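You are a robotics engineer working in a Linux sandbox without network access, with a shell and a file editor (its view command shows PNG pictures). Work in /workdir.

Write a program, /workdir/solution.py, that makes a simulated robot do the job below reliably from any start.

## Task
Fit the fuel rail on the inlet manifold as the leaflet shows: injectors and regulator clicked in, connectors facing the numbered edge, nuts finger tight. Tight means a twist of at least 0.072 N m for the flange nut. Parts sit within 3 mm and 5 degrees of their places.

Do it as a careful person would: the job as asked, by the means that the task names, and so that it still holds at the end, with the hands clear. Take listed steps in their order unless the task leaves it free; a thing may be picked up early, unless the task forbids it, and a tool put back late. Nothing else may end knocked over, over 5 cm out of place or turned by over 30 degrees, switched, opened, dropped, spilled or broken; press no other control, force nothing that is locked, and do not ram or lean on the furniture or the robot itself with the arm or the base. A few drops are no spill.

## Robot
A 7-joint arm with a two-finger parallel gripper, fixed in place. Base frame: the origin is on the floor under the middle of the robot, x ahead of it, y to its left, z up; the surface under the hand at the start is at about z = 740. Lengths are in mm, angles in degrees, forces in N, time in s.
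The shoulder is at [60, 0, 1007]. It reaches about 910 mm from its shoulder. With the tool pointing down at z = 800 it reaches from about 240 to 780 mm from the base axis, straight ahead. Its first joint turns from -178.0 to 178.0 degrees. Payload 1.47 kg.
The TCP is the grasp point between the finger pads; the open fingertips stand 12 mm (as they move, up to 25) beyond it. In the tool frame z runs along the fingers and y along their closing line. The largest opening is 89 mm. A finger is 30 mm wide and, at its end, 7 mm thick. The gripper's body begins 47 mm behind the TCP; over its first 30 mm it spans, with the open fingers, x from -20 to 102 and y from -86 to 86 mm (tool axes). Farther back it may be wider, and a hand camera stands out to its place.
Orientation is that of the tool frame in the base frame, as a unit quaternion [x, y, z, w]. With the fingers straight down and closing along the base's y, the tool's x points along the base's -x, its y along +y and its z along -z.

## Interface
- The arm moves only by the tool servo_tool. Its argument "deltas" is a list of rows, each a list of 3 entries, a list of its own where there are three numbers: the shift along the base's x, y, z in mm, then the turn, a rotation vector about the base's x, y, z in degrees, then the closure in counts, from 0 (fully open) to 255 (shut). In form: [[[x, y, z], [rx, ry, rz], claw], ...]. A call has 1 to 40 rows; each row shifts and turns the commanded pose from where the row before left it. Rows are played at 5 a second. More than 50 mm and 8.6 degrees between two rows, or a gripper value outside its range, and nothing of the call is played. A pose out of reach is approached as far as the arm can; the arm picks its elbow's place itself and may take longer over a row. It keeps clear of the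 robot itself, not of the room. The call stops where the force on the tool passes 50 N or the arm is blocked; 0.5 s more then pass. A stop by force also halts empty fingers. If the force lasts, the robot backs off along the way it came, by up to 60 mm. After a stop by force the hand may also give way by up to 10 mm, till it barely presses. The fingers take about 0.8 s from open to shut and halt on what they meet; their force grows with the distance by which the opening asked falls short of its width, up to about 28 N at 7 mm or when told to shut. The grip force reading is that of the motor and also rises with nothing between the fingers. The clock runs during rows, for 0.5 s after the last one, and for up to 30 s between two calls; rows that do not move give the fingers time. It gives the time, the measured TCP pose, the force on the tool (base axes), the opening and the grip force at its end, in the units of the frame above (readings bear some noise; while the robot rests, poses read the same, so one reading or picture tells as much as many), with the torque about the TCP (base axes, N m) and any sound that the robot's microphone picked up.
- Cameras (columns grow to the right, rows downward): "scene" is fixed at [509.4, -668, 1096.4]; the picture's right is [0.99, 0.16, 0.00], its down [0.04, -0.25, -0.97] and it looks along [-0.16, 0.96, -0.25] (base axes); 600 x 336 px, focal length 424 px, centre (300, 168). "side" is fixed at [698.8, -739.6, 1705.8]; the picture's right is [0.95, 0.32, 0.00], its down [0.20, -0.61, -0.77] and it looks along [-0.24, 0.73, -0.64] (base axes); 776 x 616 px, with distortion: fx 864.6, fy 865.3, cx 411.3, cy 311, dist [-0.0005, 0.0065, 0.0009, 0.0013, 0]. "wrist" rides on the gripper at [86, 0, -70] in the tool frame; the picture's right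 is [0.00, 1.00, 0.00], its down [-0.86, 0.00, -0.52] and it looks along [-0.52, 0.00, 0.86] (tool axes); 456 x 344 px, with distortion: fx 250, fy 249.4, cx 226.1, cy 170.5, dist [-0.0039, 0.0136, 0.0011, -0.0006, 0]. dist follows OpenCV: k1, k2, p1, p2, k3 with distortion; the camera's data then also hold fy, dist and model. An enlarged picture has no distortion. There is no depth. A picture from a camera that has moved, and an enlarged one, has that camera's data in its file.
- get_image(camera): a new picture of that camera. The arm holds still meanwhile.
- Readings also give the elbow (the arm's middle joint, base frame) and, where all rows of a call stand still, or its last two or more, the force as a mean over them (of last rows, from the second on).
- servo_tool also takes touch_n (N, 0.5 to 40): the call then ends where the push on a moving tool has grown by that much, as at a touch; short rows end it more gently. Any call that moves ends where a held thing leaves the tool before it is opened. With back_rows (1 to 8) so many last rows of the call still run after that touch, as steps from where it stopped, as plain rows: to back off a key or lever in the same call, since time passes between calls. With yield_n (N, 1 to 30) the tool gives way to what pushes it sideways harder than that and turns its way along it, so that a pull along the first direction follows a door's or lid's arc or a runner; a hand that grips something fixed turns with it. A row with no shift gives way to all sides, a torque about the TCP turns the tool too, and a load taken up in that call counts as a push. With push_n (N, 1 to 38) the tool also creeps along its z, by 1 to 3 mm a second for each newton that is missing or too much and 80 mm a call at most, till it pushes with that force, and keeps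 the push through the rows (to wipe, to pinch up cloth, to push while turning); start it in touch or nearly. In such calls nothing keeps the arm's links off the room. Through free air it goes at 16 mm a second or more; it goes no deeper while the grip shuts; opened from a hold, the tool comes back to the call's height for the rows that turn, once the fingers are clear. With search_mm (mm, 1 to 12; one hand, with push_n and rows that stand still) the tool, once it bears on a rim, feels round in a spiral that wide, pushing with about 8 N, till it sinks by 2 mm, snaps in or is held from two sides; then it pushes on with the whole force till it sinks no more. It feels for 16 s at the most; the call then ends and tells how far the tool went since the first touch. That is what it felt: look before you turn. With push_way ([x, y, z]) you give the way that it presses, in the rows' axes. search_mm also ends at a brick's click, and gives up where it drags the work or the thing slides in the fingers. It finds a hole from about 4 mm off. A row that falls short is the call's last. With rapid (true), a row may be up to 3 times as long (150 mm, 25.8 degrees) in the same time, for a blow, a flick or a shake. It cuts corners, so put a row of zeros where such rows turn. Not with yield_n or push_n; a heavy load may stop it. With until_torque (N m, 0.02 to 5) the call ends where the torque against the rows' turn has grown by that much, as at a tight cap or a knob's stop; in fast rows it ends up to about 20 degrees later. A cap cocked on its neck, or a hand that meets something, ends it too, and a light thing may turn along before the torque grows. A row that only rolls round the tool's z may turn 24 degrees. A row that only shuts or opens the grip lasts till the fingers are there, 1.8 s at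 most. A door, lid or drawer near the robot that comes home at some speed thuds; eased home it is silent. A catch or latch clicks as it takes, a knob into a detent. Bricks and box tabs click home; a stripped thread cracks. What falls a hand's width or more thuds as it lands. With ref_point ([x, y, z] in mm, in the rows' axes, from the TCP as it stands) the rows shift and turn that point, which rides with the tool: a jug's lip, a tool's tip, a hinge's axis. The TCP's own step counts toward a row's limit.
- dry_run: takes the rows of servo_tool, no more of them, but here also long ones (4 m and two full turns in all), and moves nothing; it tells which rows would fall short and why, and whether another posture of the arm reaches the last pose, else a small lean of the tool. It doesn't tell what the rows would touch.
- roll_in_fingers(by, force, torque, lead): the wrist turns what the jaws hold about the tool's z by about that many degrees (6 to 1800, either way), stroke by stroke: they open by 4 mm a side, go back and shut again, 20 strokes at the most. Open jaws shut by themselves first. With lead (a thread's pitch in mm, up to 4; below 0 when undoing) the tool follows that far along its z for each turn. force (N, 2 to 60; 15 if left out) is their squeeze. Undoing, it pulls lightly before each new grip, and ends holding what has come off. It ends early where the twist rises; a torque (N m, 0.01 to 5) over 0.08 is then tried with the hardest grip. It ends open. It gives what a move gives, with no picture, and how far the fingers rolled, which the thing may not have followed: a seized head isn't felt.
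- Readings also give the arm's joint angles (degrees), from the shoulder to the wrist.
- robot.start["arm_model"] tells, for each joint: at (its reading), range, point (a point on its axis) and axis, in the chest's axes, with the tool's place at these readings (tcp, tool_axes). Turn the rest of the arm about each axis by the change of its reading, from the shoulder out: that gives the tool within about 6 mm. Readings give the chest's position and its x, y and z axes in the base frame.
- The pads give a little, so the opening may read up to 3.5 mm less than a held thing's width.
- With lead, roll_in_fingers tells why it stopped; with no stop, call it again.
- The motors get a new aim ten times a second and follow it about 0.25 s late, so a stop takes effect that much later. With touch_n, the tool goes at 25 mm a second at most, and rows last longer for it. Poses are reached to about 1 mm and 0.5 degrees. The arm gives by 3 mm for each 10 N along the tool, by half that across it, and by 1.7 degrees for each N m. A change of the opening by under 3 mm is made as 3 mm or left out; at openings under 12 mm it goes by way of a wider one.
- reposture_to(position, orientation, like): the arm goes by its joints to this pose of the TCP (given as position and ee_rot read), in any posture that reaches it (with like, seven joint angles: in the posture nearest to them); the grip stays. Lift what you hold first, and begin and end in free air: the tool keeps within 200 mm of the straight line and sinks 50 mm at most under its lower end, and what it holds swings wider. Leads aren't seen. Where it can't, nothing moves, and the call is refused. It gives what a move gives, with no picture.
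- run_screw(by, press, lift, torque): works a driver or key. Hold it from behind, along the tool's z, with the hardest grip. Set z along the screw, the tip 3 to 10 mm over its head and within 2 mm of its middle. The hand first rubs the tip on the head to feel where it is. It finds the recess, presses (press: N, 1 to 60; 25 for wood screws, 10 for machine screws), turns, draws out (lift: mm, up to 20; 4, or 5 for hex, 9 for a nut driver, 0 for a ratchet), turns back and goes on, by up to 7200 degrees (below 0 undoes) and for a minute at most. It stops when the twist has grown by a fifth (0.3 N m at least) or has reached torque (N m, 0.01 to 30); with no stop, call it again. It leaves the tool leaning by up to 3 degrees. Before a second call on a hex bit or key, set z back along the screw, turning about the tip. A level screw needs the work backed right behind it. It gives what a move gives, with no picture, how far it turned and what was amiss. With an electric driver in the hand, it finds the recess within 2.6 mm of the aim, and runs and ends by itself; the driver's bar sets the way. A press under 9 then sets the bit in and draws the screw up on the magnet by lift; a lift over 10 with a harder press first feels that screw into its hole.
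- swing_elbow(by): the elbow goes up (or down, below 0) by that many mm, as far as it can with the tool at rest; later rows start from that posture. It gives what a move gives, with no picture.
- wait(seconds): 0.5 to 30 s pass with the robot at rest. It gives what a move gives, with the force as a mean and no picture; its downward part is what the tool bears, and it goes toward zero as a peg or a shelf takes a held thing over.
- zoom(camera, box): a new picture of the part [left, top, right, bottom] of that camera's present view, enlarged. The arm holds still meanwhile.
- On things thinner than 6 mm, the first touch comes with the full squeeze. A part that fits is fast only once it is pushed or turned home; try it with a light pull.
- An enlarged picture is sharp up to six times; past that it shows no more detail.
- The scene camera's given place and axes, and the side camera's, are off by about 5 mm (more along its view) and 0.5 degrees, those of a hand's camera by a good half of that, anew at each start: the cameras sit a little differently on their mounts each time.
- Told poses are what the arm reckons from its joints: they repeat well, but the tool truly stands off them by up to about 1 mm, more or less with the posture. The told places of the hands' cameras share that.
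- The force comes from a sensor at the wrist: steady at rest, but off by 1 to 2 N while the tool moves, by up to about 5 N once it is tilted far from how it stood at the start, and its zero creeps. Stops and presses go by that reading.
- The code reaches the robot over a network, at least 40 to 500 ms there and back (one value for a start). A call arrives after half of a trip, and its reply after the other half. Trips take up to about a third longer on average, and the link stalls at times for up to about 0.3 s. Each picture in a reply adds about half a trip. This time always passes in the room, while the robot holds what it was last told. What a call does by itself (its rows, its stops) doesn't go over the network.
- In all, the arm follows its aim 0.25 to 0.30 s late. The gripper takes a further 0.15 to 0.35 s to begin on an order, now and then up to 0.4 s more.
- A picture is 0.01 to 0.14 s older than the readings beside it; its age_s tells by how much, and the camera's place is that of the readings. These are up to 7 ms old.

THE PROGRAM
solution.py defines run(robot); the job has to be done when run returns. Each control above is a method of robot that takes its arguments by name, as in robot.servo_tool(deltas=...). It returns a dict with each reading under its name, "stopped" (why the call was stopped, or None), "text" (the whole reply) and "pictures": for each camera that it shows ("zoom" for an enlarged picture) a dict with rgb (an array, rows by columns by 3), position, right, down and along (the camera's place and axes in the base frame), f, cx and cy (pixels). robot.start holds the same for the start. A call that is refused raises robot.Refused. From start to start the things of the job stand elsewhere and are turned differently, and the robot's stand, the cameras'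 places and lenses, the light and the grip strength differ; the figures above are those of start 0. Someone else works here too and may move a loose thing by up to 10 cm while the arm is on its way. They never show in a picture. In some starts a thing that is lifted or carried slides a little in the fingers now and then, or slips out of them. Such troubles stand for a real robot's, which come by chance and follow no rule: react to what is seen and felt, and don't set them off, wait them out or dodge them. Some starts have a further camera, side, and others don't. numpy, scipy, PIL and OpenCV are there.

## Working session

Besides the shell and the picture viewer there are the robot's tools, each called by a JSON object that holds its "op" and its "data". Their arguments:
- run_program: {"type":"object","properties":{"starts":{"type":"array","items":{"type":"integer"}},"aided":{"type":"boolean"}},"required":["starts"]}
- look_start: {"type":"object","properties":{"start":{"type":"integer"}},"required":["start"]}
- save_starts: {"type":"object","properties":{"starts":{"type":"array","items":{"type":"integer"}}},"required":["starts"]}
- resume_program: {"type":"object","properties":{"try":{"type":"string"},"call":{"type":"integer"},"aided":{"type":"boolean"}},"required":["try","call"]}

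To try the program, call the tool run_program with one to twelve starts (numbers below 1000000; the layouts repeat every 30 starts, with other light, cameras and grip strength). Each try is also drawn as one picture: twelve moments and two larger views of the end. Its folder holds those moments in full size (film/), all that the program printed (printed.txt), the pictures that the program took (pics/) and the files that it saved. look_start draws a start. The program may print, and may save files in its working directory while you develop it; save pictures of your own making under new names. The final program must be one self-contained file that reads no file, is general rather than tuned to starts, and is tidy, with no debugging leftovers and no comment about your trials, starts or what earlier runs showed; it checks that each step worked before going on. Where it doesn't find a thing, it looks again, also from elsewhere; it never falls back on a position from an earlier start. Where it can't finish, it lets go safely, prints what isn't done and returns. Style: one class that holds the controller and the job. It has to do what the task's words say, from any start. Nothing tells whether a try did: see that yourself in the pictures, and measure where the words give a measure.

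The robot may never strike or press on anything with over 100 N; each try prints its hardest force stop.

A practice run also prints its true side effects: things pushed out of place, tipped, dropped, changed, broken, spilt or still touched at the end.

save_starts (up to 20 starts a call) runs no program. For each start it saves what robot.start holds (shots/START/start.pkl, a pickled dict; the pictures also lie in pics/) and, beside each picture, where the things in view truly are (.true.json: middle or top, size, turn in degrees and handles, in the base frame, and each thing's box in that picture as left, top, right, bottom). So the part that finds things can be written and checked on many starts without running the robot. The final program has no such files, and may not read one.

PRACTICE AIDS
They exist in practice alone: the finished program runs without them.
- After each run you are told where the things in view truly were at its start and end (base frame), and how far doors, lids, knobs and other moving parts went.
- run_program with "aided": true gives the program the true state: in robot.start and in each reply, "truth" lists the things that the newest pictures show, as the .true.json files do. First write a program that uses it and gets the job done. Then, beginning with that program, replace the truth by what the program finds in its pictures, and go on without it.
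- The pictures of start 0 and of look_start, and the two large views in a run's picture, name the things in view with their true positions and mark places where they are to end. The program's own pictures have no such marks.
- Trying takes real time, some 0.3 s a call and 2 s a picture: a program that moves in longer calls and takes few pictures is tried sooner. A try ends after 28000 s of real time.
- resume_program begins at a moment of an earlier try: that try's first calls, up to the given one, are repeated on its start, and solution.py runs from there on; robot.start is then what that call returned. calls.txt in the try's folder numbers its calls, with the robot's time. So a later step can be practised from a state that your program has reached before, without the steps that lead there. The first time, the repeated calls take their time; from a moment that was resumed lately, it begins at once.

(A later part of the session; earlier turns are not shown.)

```bash
cd /workdir; sed -n 830,1240p job.py
```

```text
                corners = apply(item.pose, solid.corners)
                if alike or (item.fixed and (corners[:, 2].max() > TABLE + 30 or kind == 'leaflet')):
                    paint(mask, project(view, corners), 0)
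        return cv2.erode(mask, np.ones((3, 3), np.uint8))

    def find_leaflet(self, views):
        """The leaflet stands behind the manifold, with paper inside its border and none outside."""
        edge = [(x, 0, 0) for x in range(-200, 201, 25)] + [(x, 0, z) for x in (-210, 210) for z in range(10, 150, 20)]
        inward = np.array([(0, 0, 1) if z == 0 else (-np.sign(x), 0, 0) for x, _, z in edge])
        inner = apply(turn(x=-30), edge + 7 * inward)
        outer = np.where(inward[:, 2:] > 0, np.array(edge) - [0, 9, 0], apply(turn(x=-30), edge - 9 * inward))
        x, y, yaw = np.array(list(product(range(-300, 301, 12), range(120, 381, 8), range(-45, 46, 3)))).T
        poses = self.manifold.pose @ shift(x, y) @ turn(z=yaw)
        scores = np.zeros(len(poses))
        for view in views:
            view.open = self.uncovered(view, 'leaflet')
            signed = (view.maps['paper'] - 0.5) * view.open
            for batch in np.array_split(np.arange(len(poses)), 8):
                inside, outside = (sample(signed, view, apply(poses[batch], points)) for points in (inner, outer))
                scores[batch] += np.minimum(inside, -outside).sum(1) + (inside - outside).sum(1) / 2
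        leaflet = thing('leaflet', poses[scores.argmax()], fixed=True)
        return fit(leaflet, views, (20, 20, 0.05, 0.01, 0.01, 10), reach=12, colours=['paper'])

    def in_sight(self, item, views):
        corners = apply(item.pose, CORNERS[item.kind])
        return np.max([sample(view.seen, view, corners) for view in views], axis=0).mean() > 0.9

    def search(self, kind, views, centre, half, floor=TABLE):
        """The things of a kind that the views show within a square, the likeliest first."""
        look = LOOKS[kind]
        step = float(np.clip(min(RADIUS[kind] / 10, half / 80), 1, 2.5))
        margin = int(2 * RADIUS[kind] / step) + 14
        grid = level_grid(np.array([centre[0], centre[1], floor + look.height]), half, step)
        for view in views:
            view.open = self.uncovered(view, kind)
        maps = mosaic(views, [view.open for view in views], look.colours, grid)
        maps = {colour: np.pad(values, margin) for colour, values in maps.items()}
        main = maps[look.colours[0]]
        origin = grid[0, 0] - [margin * step, margin * step, look.height]
        poses = [turn(z=yaw) @ resting(kind, rest) for rest in look.rests for yaw in look.yaws]
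        stencils = [stencil(kind, pose, step) for pose in poses]
        size = len(stencils[0][look.colours[0]]) // 2
        blur = min(RADIUS[kind] / 4, 20) / step
        seeds = cv2.GaussianBlur(main, (0, 0), blur) - cv2.blur(main, (int(10 * blur) | 1,) * 2)
        if self.bench is not None:
            on_bench = np.zeros_like(main)
            paint(on_bench, (self.bench - origin[:2]) / step, 1)
            seeds *= on_bench
        found = []
        for _ in range(look.tries):
            row, column = np.unravel_index(seeds.argmax(), seeds.shape)
            if seeds.max() < 0.15:
                break
            top, left = max(row - margin, 0), max(column - margin, 0)
            window = np.s_[top:row + margin + 1, left:column + margin + 1]
            guesses = []
            for group in np.split(np.arange(len(poses)), len(look.rests)):
                matches = [cv2.minMaxLoc(sum(cv2.matchTemplate(maps[colour][window], weights, cv2.TM_CCORR)
                                             for colour, weights in stencils[i].items())) for i in group]
                best = np.argmax([match[1] for match in matches])
                _, score, _, (x, y) = matches[best]
                if score > 0.25:
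                    item = thing(kind, shift(*origin + step * np.array([left + x + size, top + y + size, 0])) @ poses[group[best]])
                    item.match = score
                    guesses.append(fit(item, views, self.slack(kind, half), reach=np.clip(RADIUS[kind] / 8, 4, 20)))
            if guesses:
                item = max(guesses, key=lambda guess: evidence(guess, views))
                found.append(item)
                for solid, image in product(SHAPES[kind], (main, seeds)):
                    paint(image, (apply(item.pose, solid.corners) - origin)[:, :2] / step, 0)
            cv2.circle(seeds, (int(column), int(row)), int(3 * blur), 0, -1)
            if guesses and item.match > 0.6 and look.count == 1:
                break
        return sorted(found, key=lambda item: -item.match)

    @staticmethod
    def slack(kind, half):
        if kind in ('injector', 'regulator'):
            return (10, 10, 3, 20, 20, 20) if half < 200 else (10, 10, 0.5, 3, 3, 20)
        return (20, 20, 0.05, 0.01, 0.01, 10)

    def outline_bench(self, views, centre):
        """The outline of the table, as the hull of the large patches of its colour."""
        grid = level_grid(np.array([centre[0], centre[1], TABLE]), 900, 4)
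        bare = mosaic(views, [view.seen for view in views], ['table'], grid)['table']
        patches = cv2.morphologyEx(np.uint8(bare > 0.5), cv2.MORPH_OPEN, np.ones((3, 3), np.uint8))
        _, labels, stats, _ = cv2.connectedComponentsWithStats(patches)
        large = np.uint8((stats[labels, cv2.CC_STAT_AREA] > 600) & (labels > 0))
        self.bench = cv2.convexHull(np.float32(grid[cv2.dilate(large, np.ones((13, 13), np.uint8)) > 0][:, :2]))[:, 0]

    def scan(self, views, centre):
        """Lists the loose things that the views show."""
        for kind in ('injector block', 'regulator block', 'rail', 'regulator', 'injector'):
            found = self.search(kind, views, centre, 750)
            for item in found:
                item.doubt = 1 if self.believable(item, views) else 40
                item.doubt += 25 * sum(norm(middle(item) - point) < 10 for point in self.mirages)
            self.things += sorted(found, key=lambda item: item.doubt)[:LOOKS[kind].count - len(self.all_of(kind, True))]
        step = 1.5
        grid = level_grid(np.array([centre[0], centre[1], TABLE + 12]), 750, step)
        masks = [self.uncovered(view, 'nut') for view in views]
        scores, brightness = spots(mosaic(views, masks, ['grey', 'grey tint', 'light', 'table', 'wood', 'blue'], grid), step)
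        on_bench = np.zeros_like(scores)
        paint(on_bench, (self.bench - grid[0, 0, :2]) / step, 1)
        scores *= on_bench
        if self.slipped_at is not None:
            scores *= 1 + 0.7 * ramp(norm((grid - self.slipped_at)[..., :2], axis=2), 160, 60) * ramp(scores, 0.6, 0.3)
        for point in self.mirages:
            scores[norm((grid - point)[..., :2], axis=2) < 10] *= 0.6
        for spare in range(-sum(2 - len(self.all_of(kind, fixed=True)) for kind in TINY), 2 + self.tries):
            peak = np.unravel_index(scores.argmax(), scores.shape)
            if scores[peak] > (0.15 if spare < 0 or self.tries > 2 else 0.3):
                item = thing('nut' if brightness[peak] > 0.25 else 'spacer', shift(*grid[peak][:2], TABLE))
                item.doubt = 1 + 60 * ramp(scores[peak], 0.65, 0.2)
                self.things.append(item)
            scores[norm(grid - grid[peak], axis=2) < 15] = 0

    def believable(self, item, views):
        return item.match > 0.35 and item.score > 0.3 and self.in_sight(item, views)

    def look(self, point, half, attitude=None, sides=(0,), skip=None):
        """Enlarged views of a point from nearly above, if possible with the tool turned to this attitude.

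        sides: for each view, the angle by which the camera stands to the side.
        """
        bearing = self.bearing(point)
        attitudes = [downward(bearing + yaw, lean) for yaw in range(-135, 136, 45) for lean in (0, 15, 30)]
        costs = [12 + norm(spin(self.tool, pose)) / 30 for pose in attitudes]
        if attitude is not None:
            attitudes.append(frame(*attitude[:3, :3].T))
            costs.append(0)
        choices = list(product(range(len(attitudes)), (10, 17, 25, 32), (135, 160, 200, 250, 320)))
        index, angle, span = (np.array(column) for column in zip(*choices))
        turned = np.array(attitudes)[index]
        spread = np.degrees(np.arctan(0.7 * half / span))
        costs = np.array(costs)[index] + span / 40 + 40 * ramp(31 - angle + spread, 32, 42)
        costs += 20 * ramp(angle + spread, 42, 52)
        stations = []
        for side in sides:
            rays = unit(np.stack([-np.tan(np.radians(angle)), 0 * angle + np.tan(np.radians(side)), 1 + 0 * angle], 1))
            rays = (turned[:, :3, :3] @ rays[..., None])[..., 0]
            stations.append(shift(*(point - rays * span[:, None]).T) @ turned @ shift(*-CAMERA[:3, 3]))
            sightline = point - rays[:, None] * np.arange(30, 135, 15)[:, None]
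            costs += 20 * ramp(self.room(sightline, 0, self.others(skip)).min(1), half / 3, 0)
            costs += (np.degrees(np.arccos(-rays[:, 2])) / 10) ** 2 / len(sides)
            costs += np.where(self.clearance(stations[-1], self.gap, self.things, True) > 12, 0, np.inf)
        for poses in stations:
            costs = self.rate(poses, self.gap, self.things, costs, most=10)
        if not np.isfinite(costs.min()):
            raise RuntimeError('no place to look from')
        views = []
        for pose in sorted((poses[costs.argmin()] for poses in stations), key=lambda p: norm(p - self.tool)):
            self.travel(pose)
            views.append(self.picture(point, half))
        return views

    def find_ring(self, point, radius, sign=1, reach=4):
        view, = self.look(point, radius + reach + 8)
        return ring(view, point, radius, reach, sign)

    def find_manifold(self):
        """Sweeps the camera round, first toward the front, until the blue plate is in sight."""
        start = self.bearing(self.tool[:3, 3])
        self.reposture(self.lookout(np.clip(start, -80, 80)))
        self.things, views = [], []
        for swing in (0, 35, 70, -35, 105, -70, 140):
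            self.travel(self.lookout(start - np.copysign(1, start) * swing))
            views.append(self.picture())
            self.table = table_colour([view.rgb for view in views])
            for view in views:
                view.maps = classify(view.rgb, self.table)
            for item in self.search('manifold', views, self.shoulder, 850):
                facing = item.pose[:3, 1] @ unit(item.pose[:3, 3] - self.shoulder)
                if item.match > 0.45 and facing > 0.4:
                    item.fixed = True
                    self.manifold, self.things = item, [item]
                    return
        raise RuntimeError('the manifold is not in sight')

    def calibrate(self):
        """Finds how the camera sits on the hand, and the manifold's place, from its bosses and studs."""
        views = []
        for x, yaws in ((-70, (0, 100, 200)), (70, (160, 60, -20))):
            for yaw in yaws:
                self.travel(self.manifold.pose @ shift(x, -15, 215) @ downward(yaw + 10 * (self.tries % 3)))
                views.append(self.picture())
        first = self.manifold.pose

        def poses(values):
            return shift(*values[:3]) @ turn(*values[3:6]), first @ shift(*values[6:9]) @ turn(z=values[9])

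        def misses(values):
            mount, manifold = poses(values)
            pairs = [(apply(inv(told @ mount) @ manifold, mark), ray) for told, mark, ray in sightings]
            return np.concatenate([(local - ray * local[2])[:2] for local, ray in pairs]
                                  + [values / [20, 20, 20, 2, 2, 2, 50, 50, 3, 20]])

        values = np.zeros(10)
        for reach, marks in ((12, [(b, 7.5, 1) for b in BOSSES]),
                             (2, [(b, 7.5, 1) for b in BOSSES] + [(s, 3, -1) for s in STUDS])):
            sightings = []
            for view, (mark, radius, sign) in product(views, marks):
                centre = ring(view, apply(self.manifold.pose, mark), radius, reach, sign)
                if centre is not None:
                    local = apply(inv(view.pose), centre)
                    sightings.append((view.told, mark, local / local[2]))
            if len(sightings) < 8:
                raise RuntimeError('the bosses are not in sight')
            result = least_squares(misses, values, loss='soft_l1', f_scale=0.3)
            values = result.x
            self.mount, self.manifold.pose = poses(values)
            for view in views:
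                view.pose = view.told @ self.mount
        if np.median(abs(result.fun)) > 0.6:
            raise RuntimeError('the bosses do not match the manifold')

    def survey(self):
        """Looks over the whole table and lists all that lies on it."""
        centre = self.manifold.pose[:3, 3]
        stations = [(side, 580, 1060, 31) for side in (-48, -16, 16, 48)] + [(side, 390, 1060, 24) for side in (42, 0, -42)]
        mirror = 1 if wrap(self.bearing(self.tool[:3, 3]) - self.bearing(centre)) < 0 else -1
        views, swing = [], (0, 0, 12, -12, 26, -26)[self.tries % 6]
        for side, radius, height, lean in stations:
            bearing = np.clip(self.bearing(centre) + mirror * side + swing, 6 - SWIVEL, SWIVEL - 6)
            self.travel(self.polar(bearing, radius, height) @ downward(bearing, lean))
            views.append(self.picture())
        self.outline_bench(views, centre)
        self.things = [item for item in self.things if item.fixed and item.kind != 'leaflet']
        self.things.append(self.find_leaflet(views))
        self.scan(views, centre)

    def sight_tabs(self, rail, attitude):
        """Measures an upright rail by the holes in its tabs, and tells whether both were found."""
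        if rail.pose[2, 2] < 0.9:
            return False
        views = [self.look(apply(rail.pose, tab), 60, attitude, skip=rail)[0] for tab in TABS]
        guess = fit(thing('rail', rail.pose), views, (10, 10, 0.3, 0.3, 0.3, 5))
        holes = [ring(view, apply(guess.pose, tab), 5.15, 3) for view, tab in zip(views, TABS)]
        if holes[0] is None or holes[1] is None:
            return False
        rail.pose = shift(*np.mean(holes, 0)) @ turn(z=heading(holes[1] - holes[0])) @ shift(*-np.mean(TABS, 0))
        return True

    @staticmethod
    def sight_bore(part, views, floor):
        """Measures a nut or spacer that stands on an end by its bore, and tells whether that was found."""
        for kind, (height, radius) in TINY.items():
            mouths = [ring(view, np.array([*middle(part)[:2], floor + height]), radius, 13) for view in views]
            if all(mouth is not None for mouth in mouths) and norm(mouths[0] - mouths[1]) < 2.5:
                rims = [ring(view, mouth, 8, 1, -1) for view, mouth in zip(views, mouths)]
                flange_up = kind == 'nut' and all(rim is not None and norm(rim - mouth) < 1 for rim, mouth in zip(rims, mouths))
                part.kind, part.pose = kind, shift(*np.mean(mouths, 0)) @ (turn(x=180) if flange_up else shift(z=-height))
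                return True
        return False

    def examine(self, part, attitude=None):
        """Measures a loose part closely, and tells whether it is there."""
        if part.kind == 'rail' and self.sight_tabs(part, attitude):
            return True
        centre = middle(part)
        views = self.look(centre, max(RADIUS[part.kind] + 16, 32), attitude, (-15, 15), part)
        supports = [item for item in self.things if item.kind not in PINCHES]
        floors = [TABLE] + [z for z in (TABLE + 8, TABLE + 21)
                            if part.kind != 'rail' and self.room(np.array([[*centre[:2], z]]), 0, supports)[0] < 10]
        if part.kind in TINY and any(self.sight_bore(part, views, floor) for floor in floors):
            return True
        if part.kind in TINY:
            guesses = [on_side(kind, views, centre, floor) for kind, floor in product(TINY, floors)]
            best = max((guess for guess in guesses if guess.score > 1), key=lambda guess: guess.score, default=None)
        else:
            guesses = []
            for floor in floors:
                found = [(norm((middle(item) - centre)[:2]), item) for item in self.search(part.kind, views, centre, RADIUS[part.kind] + 25, floor)
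                         if self.believable(item, views)]
                guesses += [item for away, item in sorted(found, key=lambda pair: pair[0])[:1] if away < 20 + 20 * (part.kind == 'rail')]
            best = max(guesses, key=lambda guess: evidence(guess, views), default=None)
        if best is None:
            return False
        if best.kind == 'regulator':
            reverse = thing(best.kind, best.pose @ shift(z=59.5) @ turn(x=180))
            best = max(best, fit(reverse, views, self.slack(best.kind, 0)), key=lambda guess: evidence(guess, views))
        part.kind, part.pose = best.kind, best.pose
        if part.kind in DEPTHS:
            settle(part, views)
        elif part.kind == 'rail':
            self.sight_tabs(part, attitude)
        return True

    def standing(self, kind, pose, attitude=None):
        """The injector or regulator that stands about at this pose, measured closely, or None."""
        centre = apply(pose, MIDDLE[kind])
        self.spread(FULL_GAP)
        known = [item for item in self.things if item.kind == kind and norm(middle(item) - centre) < 25]
        self.things = [item for item in self.things if all(item is not other for other in known)]
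        part = thing(kind, pose, fixed=True)
        self.things.append(part)
        views = self.look(centre, RADIUS[kind] + 16, attitude, (-15, 15), part)
        colours = LOOKS[kind].colours[:1]
        guesses = [fit(thing(kind, pose @ turn(z=yaw)), views, (5, 5, 0.05, 0.01, 0.01, 20), colours=colours)
                   for yaw in range(0, 360, 40 if kind == 'injector' else 360)]
        part.pose = max(guesses, key=lambda guess: evidence(guess, views)).pose
        if fit(part, views, (5, 5, 2, 0.01, 0.01, 20), 2.5, colours=colours, sharp=True).score > 0.7:
            part.pose[2, 3] = pose[2, 3]
            return part
        self.things = self.others(part) + [item for item in known if not item.fixed]
        return None

    # ------------------------------------------------------------ planning grips

    def grips(self, part, up, limit):
        """Ways to take a part, the best first.

        up: the direction that is to point up where it is put. limit: how far the tool may lean from that.
        """
        choices, upright = [], limit == 0
        for point, directions, width, cost in PINCHES[part.kind]:
            centre = apply(part.pose, point)
            tools, costs = [np.empty((0, 4, 4))], [[]]
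            for direction in directions:
                closing = part.pose[:3, :3] @ direction
                skew = 0 if directions is AROUND else np.sort(abs(direction))[1]
                if abs(closing[2]) > (0.3 if directions is AROUND else 0.7) or (upright and skew + abs(up @ closing) > 0.02):
                    continue
                down = -up if upright else unit(closing * closing[2] - UP)
                lean, across, depth = np.array(list(product(
                    [0] if upright else (0, -7, 7, -15, 15, -22, 22, -30, 30, -42, 42, -50, 50, -58, 58),
                    [0] if upright else (0, -5, 5, -9, 9, -12, 12), (2.7, 3.5, 4.5, 6, 9, 13)))).T
                base = frame(np.cross(closing, down), closing, down, centre)
                tools.append(base @ turn(y=lean) @ shift(across, 0, depth - fingertip(width)))
                costs.append(cost + 12 * abs(closing[2]) + 14 * skew + abs(lean) / 30 + abs(across) / 10
                             + 10 * ramp(np.minimum(depth, 15 - abs(across)), 7, 2) + depth / 20)
            tools, costs = np.concatenate(tools), np.concatenate(costs)
            tilts = np.degrees(np.arccos(np.clip(-tools[:, :3, 2] @ up, -1, 1)))
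            tips = [(x, y, fingertip(width)) for x in (-14, 14) for y in (-width / 2 - 7, width / 2 + 7)]
            fine = (tilts < limit + 1) & (apply(tools, tips)[..., 2].min(1) > TABLE + (2.4 if part.kind == 'nut' else 1.8))
            tools, costs = tools[fine], (costs + 6 * ramp(tilts, 35, 60) + np.maximum(tilts - STEEPEST, 0))[fine]
            balls = hand_balls(width)
            costs[self.room(apply(tools, balls[:, :3]), balls[:, 3], [part]).min(1) < -1.9] = np.inf
            for miss in self.misses if len(tools) else ():
                alike = abs(tools[:, :3, 1] @ miss[:3, 1]) * (tools[:, :3, 2] @ miss[:3, 2])
                costs += 10 * (norm((tools - miss)[:, :3, 3], axis=1) < 25) * ramp(alike, 0.85, 1)
            for spare, extra in ((14, 0), (7, 5)):
                rated = self.rate(tools, width + spare, self.others(part), costs + extra, 200, 'aslant')
                choices += [Record(tool=tools[i], width=width, gap=width + spare, cost=rated[i])
                            for i in np.flatnonzero(np.isfinite(rated))]
        return sorted(choices, key=lambda grip: grip.cost)

    def pair(self, part, places, costs=0.0, limit=61):
        """The best grip with which the part can also be put at one of these places, or None."""
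        best, tried, carry = None, [], places @ inv(part.pose)
        for grip in self.grips(part, carry[0, 2, :3], limit) if len(places) else ():
            if len(tried) == 30 or (best and grip.cost > best.cost - 3):
                break
            if any(norm(spin(grip.tool, other.tool)) < 7 and grip.width == other.width for other in tried):
                continue
            tried.append(grip)
            rated = grip.cost + self.rate(carry @ grip.tool, grip.gap, self.others(part), costs, 10, 'straight')
            if np.isfinite(rated.min()) and (best is None or rated.min() < best.cost):
                best = Record(part=part, grip=grip, place=places[rated.argmin()], cost=rated.min(), aside=False)
        return best

    def free_places(self, part, attitude):
        """Poses in this attitude, but for the yaw, on bare table where the part would be easy to take; and their costs."""
        side, radius, yaw = np.array(list(product(range(-66, 67, 6), range(300, 641, 40), range(0, 360, 30)))).T
        bearing = np.clip(self.bearing(self.manifold.pose[:3, 3]) + side, 15 - SWIVEL, SWIVEL - 15)
        places = self.polar(bearing, radius, TABLE) @ turn(z=yaw) @ resting(part.kind, frame(*attitude[:3, :3].T))
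        balls = part_balls(part.kind)
        points = apply(places, balls[:, :3])
        edges = unit(np.roll(self.bench, -1, 0) - self.bench)
        inward = np.column_stack([-edges[:, 1], edges[:, 0]])
        inside = (points[..., :2] @ inward.T - (self.bench * inward).sum(1)).min((1, 2)) > 75
        wide = self.room(points, balls[:, 3] + (10 if part.kind == 'rail' else 40), self.others(part)).min(1)
        costs = 20 * ramp(wide, 30, 0) + norm(points.mean(1) - middle(part), axis=1) / 100 + abs(radius - 480) / 40
        costs += 10 * ramp(abs(bearing), 65, 85) + 15 * part.moves * ramp(norm(points.mean(1) - middle(part), axis=1), 150, 50)
        if part.kind in DEPTHS:
            costs += 15 * ramp(abs(abs(wrap(heading(places[:, :3, 2]) - bearing)) - 110), 20, 50)
        best = np.argsort(np.where(inside & (wide > 0), costs, np.inf))[:min(150, (inside & (wide > 0)).sum())]
        return places[best], costs[best]

    def lowest_place(self, part, attitude, hold, gap):
        """The best free place for a part with this pose in the tool's frame, as low as the hand gets; and its cost."""
        places, costs = self.free_places(part, attitude)
        if not len(places):
            raise RuntimeError('no bare spot on the table')
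        places = shift(z=max(0, 3 - headroom(places[0] @ inv(hold), gap))) @ places
        costs = self.rate(places @ inv(hold), gap, self.others(part), costs, 10, 'straight')
        return places[costs.argmin()], costs.min()

    def plan_aside(self, part):
        """How to lay a part where it is easy to take; an injector or the regulator flat on its side, if that can be."""
        attitudes = [part.pose]
        if part.kind in DEPTHS:
            roll = -heading(-part.pose[2, :2])
            attitudes.insert(0, turn(y=90) @ turn(z=180 * round(roll / 180) if part.kind == 'injector' else roll))
        for attitude in attitudes:
            plan = self.pair(part, *self.free_places(part, attitude))
            if plan:
                plan.aside, plan.cost = True, plan.cost / 2 + 45 + 30 * part.moves
                return plan
        return None

    def plan_righting(self, part):
        """How to turn a part that fell over back up, as far as the hand can lean, and lay it aside."""
        options = []
        for grip in self.grips(part, part.pose[:3, 2], 180):
            hold = inv(grip.tool) @ part.pose
            lean = min(np.degrees(np.arccos(np.clip(-hold[2, 2], -1, 1))), STEEPEST)
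            attitude = turn(x=180) @ turn(*lean * unit(np.cross(Z, hold[:3, 2]))) @ frame(*hold[:3, :3].T)
            fall = max(0, -headroom(shift(z=TABLE) @ resting(part.kind, attitude) @ inv(hold), grip.gap))
            options.append((grip.cost + fall / 2, grip, attitude, hold))
        for cost, grip, attitude, hold in sorted(options, key=lambda option: option[0])[:12]:
```

```bash
cd /workdir; sed -n 1240,1640p job.py
```

```text
        for cost, grip, attitude, hold in sorted(options, key=lambda option: option[0])[:12]:
            place, strain = self.lowest_place(part, attitude, hold, grip.gap)
            if np.isfinite(strain):
                return Record(part=part, grip=grip, place=place, cost=45 + (cost + strain) / 4, aside=True)
        return None

    def plan(self, part, places):
        """How to bring a part to one of the places: at once, or by first laying it aside."""
        plan = self.pair(part, places, limit=61 if part.kind in DEPTHS else 0)
        if plan and plan.cost < 45:
            return plan
        fallen = part.kind not in DEPTHS and part.pose[2, 2] < 0.9
        detour = (fallen and self.plan_righting(part)) or self.plan_aside(part)
        return min(filter(None, (plan, detour)), key=lambda p: p.cost, default=None)

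    def plan_here(self, part, places):
        """How to take a part that stands in a hole or on a stud from straight above, for one of the places."""
        plan = self.pair(part, places, limit=0)
        if plan is None:
            raise RuntimeError(f'the {part.kind} cannot be taken where it stands')
        return plan

    # ------------------------------------------------------------ handling

    def reach(self, part, grip):
        """Brings the open fingers around a part, and returns the shift that leads back out."""
        out = self.way_out(grip.tool[None], grip.gap, self.others(part), True)[0][0]
        self.spread(grip.gap)
        self.travel(shift(*out) @ grip.tool)
        stopped = self.follow([shift(*22 * unit(out)) @ grip.tool], step=10, touch_n=5)
        if not stopped or norm((grip.tool - self.tool)[:3, 3]) < 25:
            self.follow([grip.tool], step=3, touch_n=4)
        if norm((grip.tool - self.tool)[:3, 3]) > 2.5:
            self.back_out(grip, out, 'the fingers met something beside the part')
        return out

    def back_out(self, grip, out, why):
        self.misses.append(grip.tool)
        self.set_gap(grip.gap)
        self.follow([shift(*out) @ grip.tool], step=10)
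        raise RuntimeError(why)

    def take(self, part, grip):
        """Grips a part, and returns the shift that leads back out."""
        out = self.reach(part, grip)
        self.set_gap(0)
        if abs(self.gap - grip.width) > 3:
            self.back_out(grip, out, f'the fingers missed the {part.kind}')
        offset = apply(inv(grip.tool), self.tool[:3, 3]) * [1, 0, 1]
        self.held = Record(kind=part.kind, grip=shift(*-offset) @ inv(grip.tool) @ part.pose, home=part.pose,
                           width=self.gap, opening=grip.gap, firm=True)
        self.things = self.others(part)
        return out

    def tool_for(self, place):
        return place @ inv(self.held.grip)

    def release(self, fixed=False, rise=45):
        item, opening = thing(self.held.kind, self.tool @ self.held.grip, fixed), self.held.opening
        self.held = None
        self.things.append(item)
        self.set_gap(opening)
        self.rise(rise)
        return item

    def put_down(self, place):
        goal = self.tool_for(place)
        self.travel(shift(z=45) @ goal)
        self.follow([shift(z=-np.clip(headroom(goal, self.gap), 2, 15)) @ goal], step=2.5, touch_n=3)
        return self.release()

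    def insert(self, place, depth):
        """Lowers the held part by depth into or onto its place, and feels round where it meets the rim."""
        goal = self.tool_for(place)
        self.travel(shift(z=depth + 14) @ goal)
        self.clicked = False
        if not self.follow([shift(z=-6) @ goal], step=2.5, touch_n=3):
            raise RuntimeError(f'the {self.held.kind} passed by its place')
        for feel in ({'yield_n': 1.5}, {'search_mm': 5}, {'yield_n': 1.5}, None):
            print('  ins', np.round((self.tool - goal)[:3, 3], 1), np.round(spin(goal, self.tool), 1), self.reply['contact_force'])
            off = (self.tool - goal)[:3, 3]
            if off[2] > depth + 3 or norm(off[:2]) > 4:
                break
            if off[2] < 3:
                return
            if feel:
                self.play(STILL * 14, push_n=6, push_way=[0, 0, -1], **feel)
        raise RuntimeError(f'the {self.held.kind} did not go into its place')

    def choose(self, kind, places):
        """Finds a part, measures it closely and plans how to bring it to one of the places."""
        for _ in range(8):
            plans = filter(None, [self.plan(part, places) for part in self.all_of(kind)])
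            plan = min(plans, key=lambda p: p.cost + 2 * p.part.doubt, default=None)
            unsure = [item for item in self.things if item.doubt and (item.kind == kind or {item.kind, kind} == set(TINY))]
            if plan is None and not unsure:
                break
            part = plan.part if plan else min(unsure, key=lambda item: item.doubt)
            self.spread(FULL_GAP)
            self.mirages.append(middle(part))
            if self.examine(part, plan.grip.tool if plan and not plan.aside and self.tries % 3 < 2 else None):
                self.mirages.pop()
                part.doubt = 0
                plan = self.plan(part, places) if part.kind == kind else None
                if plan:
                    return plan
            else:
                self.things = self.others(part)
                if part.doubt < 10:
                    raise RuntimeError(f'the {part.kind} is not where it was seen')
        raise RuntimeError(f'no {kind} can be taken')

    def pick_up(self, plan):
        """Picks up a part, and lays it aside if that is the plan."""
        print('  plan', round(plan.cost, 1), plan.aside)
        out = self.take(plan.part, plan.grip)
        self.move_by(out)
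        if plan.aside:
            self.put_down(plan.place).moves = plan.part.moves + 1

    def fetch(self, kind, places):
        """Picks up a part in a grip that serves for one of the places, and returns that place."""
        for _ in range(4):
            plan = self.choose(kind, places)
            self.pick_up(plan)
            if not plan.aside:
                return plan.place
        raise RuntimeError(f'the {kind} does not come to lie where it can be taken')

    def clear_block(self, kind):
        """Lays aside the loose parts of a kind that lie on its block."""
        for part in self.all_of(kind):
            if self.room(middle(part)[None], 0, self.all_of(kind + ' block'))[0] < 25 and self.examine(part):
                plan = apply(part.pose, CORNERS[kind])[:, 2].min() > TABLE + 10 and self.plan_aside(part)
                if plan:
                    self.pick_up(plan)

    def stand_up(self, kind):
        """Stands a part in a hole of its block, unless one is there, and returns its pose."""
        holes, part = [], None
        for block in self.all_of(kind + ' block'):
            view, = self.look(middle(block) + 11 * UP, RADIUS[block.kind] * 0.8, skip=block)
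            for guess in apply(block.pose, HOLES[kind]):
                hole = ring(view, guess, BORES[kind], 12)
                if hole is None:
                    part = self.standing(kind, shift(*guess - DEPTHS[kind] * UP)) or part
                else:
                    holes.append(hole)
        if self.tries:
            self.clear_block(kind)
        if part:
            return part.pose
        if 2 * len(holes) < len(HOLES[kind]):
            raise RuntimeError(f'the holes of the {kind} block are not in sight')
        self.things = [item for item in self.things if not (item.fixed and item.kind == kind and item.pose[2, 3] < TABLE + 20)]
        places = np.concatenate([shift(*hole - DEPTHS[kind] * UP) @ turn(z=np.arange(0, 360, 15)) for hole in holes])
        if kind == 'injector':
            places = places[np.isfinite(self.rate(places @ shift(z=47) @ downward(90), 35, self.things, most=100))]
        place = self.fetch(kind, places)
        self.insert(place, DEPTHS[kind])
        part = self.release(fixed=True)
        part.pose = shift(*place[:3, 3]) @ turn(z=heading(part.pose[:3, 0]))
        return part.pose

    def press(self, force):
        """Pushes straight down and eases off."""
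        z = self.tool.copy()
        self.play(STILL * 20, push_n=force, yield_n=4)
        print('  press', self.clicked, np.round((self.tool - z)[:3, 3], 1), np.round(spin(z, self.tool), 1), self.reply['contact_force'], self.reply['moment'])
        self.lower(-12, 5)

    def click_in(self):
        """Presses the held part home and lets go. It is fast if it clicked or resists a light pull."""
        if not self.clicked:
            self.press(21)
        z = self.tool.copy()
        resists = self.lower(-4, 6)
        print('  pull', resists, np.round((self.tool - z)[:3, 3], 1), self.reply['contact_force'])
        if not resists:
            self.lower(10, 3)
        part = self.release(fixed=True)
        if not self.clicked:
            self.set_gap(0)
            top = apply(part.pose, (0, 0, CORNERS[part.kind][:, 2].max()))
            thumb = shift(*top + fingertip(0) * UP) @ downward(heading(self.tool[:3, 0]))
            self.follow([shift(z=15) @ thumb], step=5, touch_n=3)
            self.follow([shift(z=-12) @ thumb], step=2, touch_n=3)
            self.press(32)
            self.rise(30)
        return self.clicked or resists

    # ------------------------------------------------------------ the job

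    def on_manifold(self, point, yaws=0.0):
        return self.manifold.pose @ shift(*point) @ turn(z=yaws)

    def plug_in(self, kind, mouth, yaws):
        """Clicks an injector or the regulator into the hole with this mouth, turned to one of the yaws."""
        hole, fast = self.find_ring(mouth, 7.5), False
        seats = shift(*(mouth if hole is None else hole) - DEPTHS[kind] * UP) @ turn(z=yaws)
        seat = seats[0]
        if hole is not None or not self.standing(kind, seat):
            self.replace(kind, apply(seat, MIDDLE[kind]), None)
            part = self.standing(kind, self.stand_up(kind))
            if part is None:
                raise RuntimeError(f'the {kind} does not stand in its block')
            plan = self.plan_here(part, seats)
            self.take(part, plan.grip)
            self.rise(35)
            self.insert(plan.place, DEPTHS[kind])
            seat, fast = plan.place, self.click_in()
        for _ in range(4):
            part = self.standing(kind, seat, self.tool if fast else None)
            if part is None:
                raise RuntimeError(f'the {kind} is not in its place')
            error = spin(part.pose, seat)[2] if len(seats) == 1 else 0.0
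            print('  off', np.round((part.pose - seat)[:3, 3], 1), round(error, 1))
            if fast and abs(error) < 2.5:
                return
            self.take(part, self.plan_here(part, seats).grip)
            self.clicked = False
            self.follow([shift(*seat[:3, 3]) @ turn(z=error) @ shift(*-seat[:3, 3]) @ self.tool], until_torque=0.4)
            fast = self.click_in()
        raise RuntimeError(f'the {kind} is not clicked in straight')

    def fit_injector(self, boss):
        self.plug_in('injector', apply(self.manifold.pose, boss), [heading(self.manifold.pose[:3, 0])])

    def stud_top(self, stud):
        top = self.find_ring(apply(self.manifold.pose, stud), 3, -1, 3)
        if top is None:
            raise RuntimeError('a stud is not in sight')
        return top

    def replace(self, kind, point, item):
        """Puts the item, if there is one, in the list instead of the things of its kind at this point."""
        self.things = [other for other in self.things if other.kind != kind or norm(middle(other) - point) > 25]
        self.things += [item] if item else []
        return item

    def spacer_on(self, stud):
        """The spacer on a stud, known by the mouth of its bore, or None."""
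        mouth = apply(self.manifold.pose, (*stud[:2], SPACER_TOP))
        self.spread(FULL_GAP)
        found = any(ring(view, mouth, TINY['spacer'][1], 2) is not None for view in self.look(mouth, 25, sides=(-15, 15)))
        return self.replace('spacer', mouth, thing('spacer', shift(*mouth - 20 * UP), fixed=True) if found else None)

    def fit_spacer(self, stud):
        if not self.spacer_on(stud):
            length = stud[2] - POST_TOP
            self.insert(self.fetch('spacer', shift(*self.stud_top(stud) - length * UP) @ ANY_YAW), length)
            self.release(fixed=True)
            if not self.spacer_on(stud):
                raise RuntimeError('the spacer is not on its stud')

    def rail_on(self, seat):
        """The rail on the manifold, measured closely at its tabs, or None."""
        self.spread(FULL_GAP)
        rail, views = thing('rail', shift(z=8) @ seat, fixed=True), []
        self.replace('rail', middle(rail), rail)
        for tab in TABS:
            views += self.look(apply(seat, tab * [1, 0.5, 1]), 50, sides=(-15, 15), skip=rail)
        fit(rail, views, (10, 10, 20, 20, 10, 10), reach=10)
        print('  rail', round(rail.score, 2), np.round(apply(rail.pose, TABS) - apply(seat, TABS), 1).tolist())
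        self.things = self.others(rail)
        return self.replace('rail', middle(rail), rail if rail.score > 0.45 else None)

    def fit_rail(self):
        seat = self.on_manifold([0, 0, SPACER_TOP - 26])
        rail = self.rail_on(seat) if self.tries else None
        for _ in range(3):
            if rail and abs(apply(rail.pose, TABS) - apply(seat, TABS)).max() < 2.5:
                return
            if rail:
                self.take(rail, self.plan_here(rail, seat[None]).grip)
                self.rise(35)
            else:
                self.fetch('rail', seat[None])
            self.insert(seat, STUDS[0][2] - SPACER_TOP)
            self.press(15)
            self.release(fixed=True)
            rail = self.rail_on(seat)
            if rail is None:
                break
        raise RuntimeError('the rail does not sit on the spacers')

    def nut_on(self, stud):
        """The nut on a stud, measured closely, or None if the red tab shows round the stud."""
        point = apply(self.manifold.pose, (*stud[:2], TAB_TOP + PILOT / 2))
        self.spread(FULL_GAP)
        views = self.look(point + 5 * UP, 25, sides=(-15, 15))
        bare = np.mean([sample(view.maps['red'], view, point + 7.2 * AROUND) for view in views])
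        nut = fit(thing('nut', shift(*point), fixed=True), views, (2, 2, 8, 0.01, 0.01, 0.01), 4, colours=['grey'])
        print('  nut', round(bare, 2), round(nut.score, 2), np.round(nut.pose[:3, 3] - point + PILOT / 2 * UP, 1))
        return self.replace('nut', point, nut if bare < 0.4 else None)

    def run_down(self, nut, travel):
        """Rolls a nut down its thread by at most this travel, and tells whether it came finger tight."""
        grip = self.plan_here(nut, nut.pose[None]).grip
        self.reach(nut, grip)
        left, stopped = 360 * travel / PITCH, None
        while left > 0 and not stopped:
            stopped = self.note(self.robot.roll_in_fingers(by=min(1800, left + 10), force=15, torque=TWIST, lead=PITCH))
            left -= max(self.reply['fingers rolled'], 100)
            print('  rolled', left, stopped, np.round((self.tool - grip.tool)[:3, 3], 1))
        self.set_gap(0)
        tight = self.play([(0 * UP, -1.5 * UP)] * 14 + STILL, until_torque=TWIST)
        print('  tight', tight, self.gap, self.reply['moment'])
        tight = 'torque' in str(tight) and self.gap > 11
        self.set_gap(grip.gap)
        self.rise(40)
        return tight

    def fit_nut(self, stud):
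        nut = self.nut_on(stud)
        if not nut:
            self.insert(self.fetch('nut', shift(*self.stud_top(stud) - PILOT * UP) @ ANY_YAW), PILOT)
            self.release(fixed=True)
            nut = self.nut_on(stud)
        tight = False
        for _ in range(4):
            if not nut:
                break
            height = (inv(self.manifold.pose) @ nut.pose)[2, 3] - TAB_TOP
            if tight and height < 3:
                return
            tight = self.run_down(nut, np.clip(height + 1.5, 1.5, 9.5))
            nut = self.nut_on(stud)
        raise RuntimeError('the nut is not tight on its stud')

    def fit_regulator(self):
        rail, = self.all_of('rail', fixed=True)
        self.plug_in('regulator', apply(rail.pose, SOCKET), np.arange(0, 360, 15))

    def let_go(self):
        """Lays what the hand holds on the bare table, and brings the hand clear."""
        if self.held:
            self.held.firm = False
        self.play(STILL * 4)
        if self.held and self.gap > 3:
            self.rise(30)
            attitude = self.held.home
            if self.held.kind in DEPTHS and attitude[2, 2] > 0.9:
                attitude = turn(*50 * (attitude @ inv(self.held.grip))[:3, 1]) @ attitude
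            part = thing(self.held.kind, self.tool @ self.held.grip)
            self.put_down(self.lowest_place(part, attitude, self.held.grip, self.held.opening)[0])
        else:
            self.held = None
            self.set_gap(self.gap + 10)
            self.rise(40 if self.tool[2, 3] < 1000 else 0)
        self.spread(FULL_GAP)

    def take_stock(self):
        """Frees the hand and finds where everything is."""
        if self.bench is None:
            self.find_manifold()
            self.calibrate()
        else:
            self.let_go()
        self.survey()

    def attempt(self, step, *arguments):
        """Runs a step, and takes stock anew whenever it goes wrong. Tells whether it worked in the end."""
        for self.tries in range(12):
            try:
                if self.tries or self.bench is None:
                    self.take_stock()
                step(*arguments)
                self.slipped_at = None
                return True
            except (RuntimeError, self.robot.Refused) as trouble:
                print(f'Trying again: {trouble}.')
        return False

    def withdraw(self):
        """Leaves the hand empty and high over the table."""
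        for _ in range(3):
            try:
                self.let_go()
                self.travel(self.lookout(self.bearing(self.tool[:3, 3])))
                return
            except (RuntimeError, self.robot.Refused) as trouble:
                print(f'The hand is not clear yet: {trouble}.')

    def run(self):
        steps = [(f'injector {number}', self.fit_injector, boss) for number, boss in enumerate(BOSSES, 1)]
        steps += [(f'spacer {number}', self.fit_spacer, stud) for number, stud in enumerate(STUDS, 1)]
        steps += [('rail', self.fit_rail)]
        steps += [(f'nut {number}', self.fit_nut, stud) for number, stud in enumerate(STUDS, 1)]
        steps += [('regulator', self.fit_regulator)]
        while steps and self.attempt(*steps[0][1:]):
            steps.pop(0)
        self.withdraw()
        print('Not fitted: ' + ', '.join(name for name, *_ in steps) + '.' if steps else 'All parts are fitted.')


def run(robot):
    FuelRailJob(robot).run()
```

```bash
cd /workdir; cat ed.py lg.sh; grep -h -A2 'press False' runs/02[0-2]_*/log.txt | cut -c1-170 | head -70; grep -c 'press True' runs/022_*/log.txt; grep -h posture runs/022_*/log.txt | head
```

```text
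class Ed:
    def __init__(s,f='job.py'): s.f=f; s.s=open(f).read()
    def rep(s,a,b):
        assert s.s.count(a)==1,(s.s.count(a),a); s.s=s.s.replace(a,b)
    def cut(s,a,b,new):
        assert s.s.count(a)==1,(s.s.count(a),a); i=s.s.index(a); j=s.s.index(b,i); s.s=s.s[:i]+new+s.s[j:]
    def __enter__(s): return s
    def __exit__(s,t,*a):
        if t is None: compile(s.s,s.f,'exec'); open(s.f,'w').write(s.s)
#!/bin/bash
# lg.sh RUN from to [width]
awk -v a=$2 -v b=$3 '/^\[/{n=substr($1,2)+0} n>=a&&n<=b' runs/$1/log.txt | grep -v "^  \|^Traceback\|^$" | sed 's/ [0-9]*s\]/]/; s/\.0\b//g; s/, /,/g; s/ m0.00 s1.00//; s/stopped in row//' | cut -c1-${4:-170}
[615 1417s]   press False [ 0.2  0.  -0.1] [ 0.3 -0.1  0. ] [-0.9, -3.2, 11.6] [-0.17, 0.08, 0.03]
[628 1438s]   rail 0.9 [[-0.6, -0.1, -1.0], [-0.6, 0.0, -0.8]]
[628 1438s] >> fit_nut [-96.5, 32.2, 133.5]
--
[1021 2829s]   press False [ 0.2  0.  -0.1] [ 0.1 -0.4  0. ] [-2.4, -0.5, 11.0] [0.22, 0.03, 0.08]
[1035 2853s]   rail 0.9 [[-0.5, -0.3, -1.0], [-0.5, -0.3, -1.3]]
[1035 2853s] >> fit_nut [-96.5, 32.2, 133.5]
--
[1548 4390s]   press False [ 1.7 -0.2 -1.7] [ 0.1 -0.9  0.1] [-4.1, 2.3, 20.8] [0.13, -0.13, -0.01]
[1550 4393s]   pull False [0.3 0.4 4.1] [-1.0, 0.5, -0.1]
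[1557 4412s]   press False [ 5.5 -1.2 -0.3] [ 0.5 -0.8  0.4] [-1.8, 2.9, 32.7] [0.1, 0.03, -0.07]
[1565 4423s] standing None T[2.1, -1.5, 0.2] y22 t94
[1565 4423s] Trying again: the regulator is not in its place.
--
[648 1651s]   press False [ 0.1  0.3 -0.2] [ 0.2 -0.3  0.1] [-3.3, -2.5, 11.3] [-0.01, 0.15, 0.16]
[660 1670s]   rail 0.87 [[-0.4, -0.6, -0.9], [-0.2, -0.4, -0.7]]
[660 1670s] >> fit_nut [-96.5, 32.2, 133.5]
--
[867 2375s]   press False [ 5.1  4.5 -8.1] [ 0.7 -1.1 -0. ] [-1.2, 2.4, 18.0] [-0.06, -0.07, -0.02]
[869 2378s]   pull False [0.1 0.2 4. ] [-0.7, 0.8, -1.8]
[876 2394s]   press False [  0.5   0.2 -29.4] [-0.3  0.5  0. ] [-2.1, -0.2, 32.1] [-0.18, 0.07, 0.0]
[883 2405s] standing None T[97.6, -32.8, -131.5] y176 t95
[883 2405s] Trying again: the regulator is not in its place.
--
[371 908s]   press False [0.2 0.2 0. ] [ 0.2 -0.2  0.1] [-3.4, -1.6, 10.7] [-0.07, 0.08, 0.22]
[385 927s]   rail 0.86 [[-0.1, -0.3, -1.5], [-0.2, -0.4, -1.0]]
[385 927s] >> fit_nut [-96.5, 32.2, 133.5]
--
[467 1115s]   press False [ 0.6  0.  -1.2] [ 0.1  0.2 -0. ] [-2.8, -0.4, 11.3] [0.07, 0.04, 0.07]
[481 1135s]   rail 0.88 [[-0.4, -0.5, -0.9], [-0.2, -0.5, -0.7]]
[481 1135s] >> fit_nut [-96.5, 32.2, 133.5]
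--
[446 1262s]   press False [ 0.8 -0.2 -0.4] [ 0.2 -0.2  0. ] [-2.8, -0.6, 10.9] [0.32, 0.1, 0.15]
[458 1282s]   rail 0.88 [[-0.3, 0.5, -0.9], [0.1, 0.5, -0.6]]
[458 1282s] >> fit_nut [-96.5, 32.2, 133.5]
--
[334 847s]   press False [-0.1  0.  -0.1] [-0.1 -0.4 -0.2] [-1.4, -1.3, 11.6] [0.17, 0.27, 0.28]
[348 871s]   rail 0.82 [[-0.6, -0.3, -1.1], [-0.5, -0.3, -0.9]]
[348 871s] >> fit_nut [-96.5, 32.2, 133.5]
--
[382 1011s]   press False [ 0.1  0.3 -0.1] [ 0.2 -0.3  0. ] [-1.4, -2.3, 12.0] [-0.01, 0.13, 0.15]
[395 1035s]   rail 0.89 [[-0.5, -0.3, -1.2], [-0.4, -0.2, -0.8]]
[395 1035s] >> fit_nut [-96.5, 32.2, 133.5]
--
[333 820s]   press False [ 0.5  0.  -0.1] [0. 0. 0.] [-2.5, 0.9, 10.1] [-0.15, 0.13, 0.02]
[345 838s]   rail 0.89 [[-0.5, 0.0, -1.0], [-0.2, 0.0, -0.5]]
[345 838s] >> fit_nut [-96.5, 32.2, 133.5]
--
[357 876s]   press False [ 0.4  0.2 -0.3] [0.3 0.7 0.1] [-2.3, -2.7, 11.2] [-0.3, -0.11, 0.01]
[370 897s]   rail 0.79 [[-0.2, -0.1, -0.9], [-0.0, 0.0, -2.2]]
[370 897s] >> fit_nut [-96.5, 32.2, 133.5]
--
[347 786s]   press False [0.1 0.  0. ] [ 0.3 -0.2  0.1] [-2.6, -1.6, 12.3] [-0.1, 0.33, 0.08]
[359 804s]   rail 0.81 [[-1.3, 0.2, -1.1], [-0.8, 0.7, -0.3]]
[359 804s] >> fit_nut [-96.5, 32.2, 133.5]
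runs/022_start60/log.txt:6
runs/022_start61/log.txt:3
runs/022_start62/log.txt:5
runs/022_start63/log.txt:5
runs/022_start64/log.txt:5
runs/022_start65/log.txt:5
runs/022_start66/log.txt:5
runs/022_start67/log.txt:5
runs/022_start68/log.txt:4
runs/022_start69/log.txt:5
runs/022_start70/log.txt:3
runs/022_start71/log.txt:4
[284 738s]    posture [78.0, 11.3, -61.2, 137.5, -72.3, 36.5, 129.2] [19.0, 5.8, -0.2, 136.9, -79.2, 45.1, 131.9]
[105 270s]    posture [94.9, 12.0, -80.5, 142.0, -65.6, 39.6, 128.4] [16.5, 2.5, 0.0, 141.0, -74.0, 49.8, 132.6]
[176 376s]    posture [-97.1, -12.6, 137.9, 129.6, -8.6, 44.9, 109.2] [41.6, 9.6, -0.1, 129.0, -19.9, 46.9, 117.7]
[179 379s]    posture [-100.0, -6.3, 131.6, 140.0, -15.2, 40.5, 116.7] [31.6, 4.3, -0.1, 139.7, -22.1, 41.8, 121.8]
[182 382s]    posture [-120.9, -18.8, 149.3, 123.5, -7.5, 43.6, 108.1] [29.5, 16.5, -0.2, 122.9, -20.7, 45.7, 117.6]
[189 398s]    posture [-148.1, 1.6, 176.4, 115.6, -0.8, 35.3, 0.8] [28.2, -1.6, -0.0, 115.6, -0.7, 35.2, 0.7]
```

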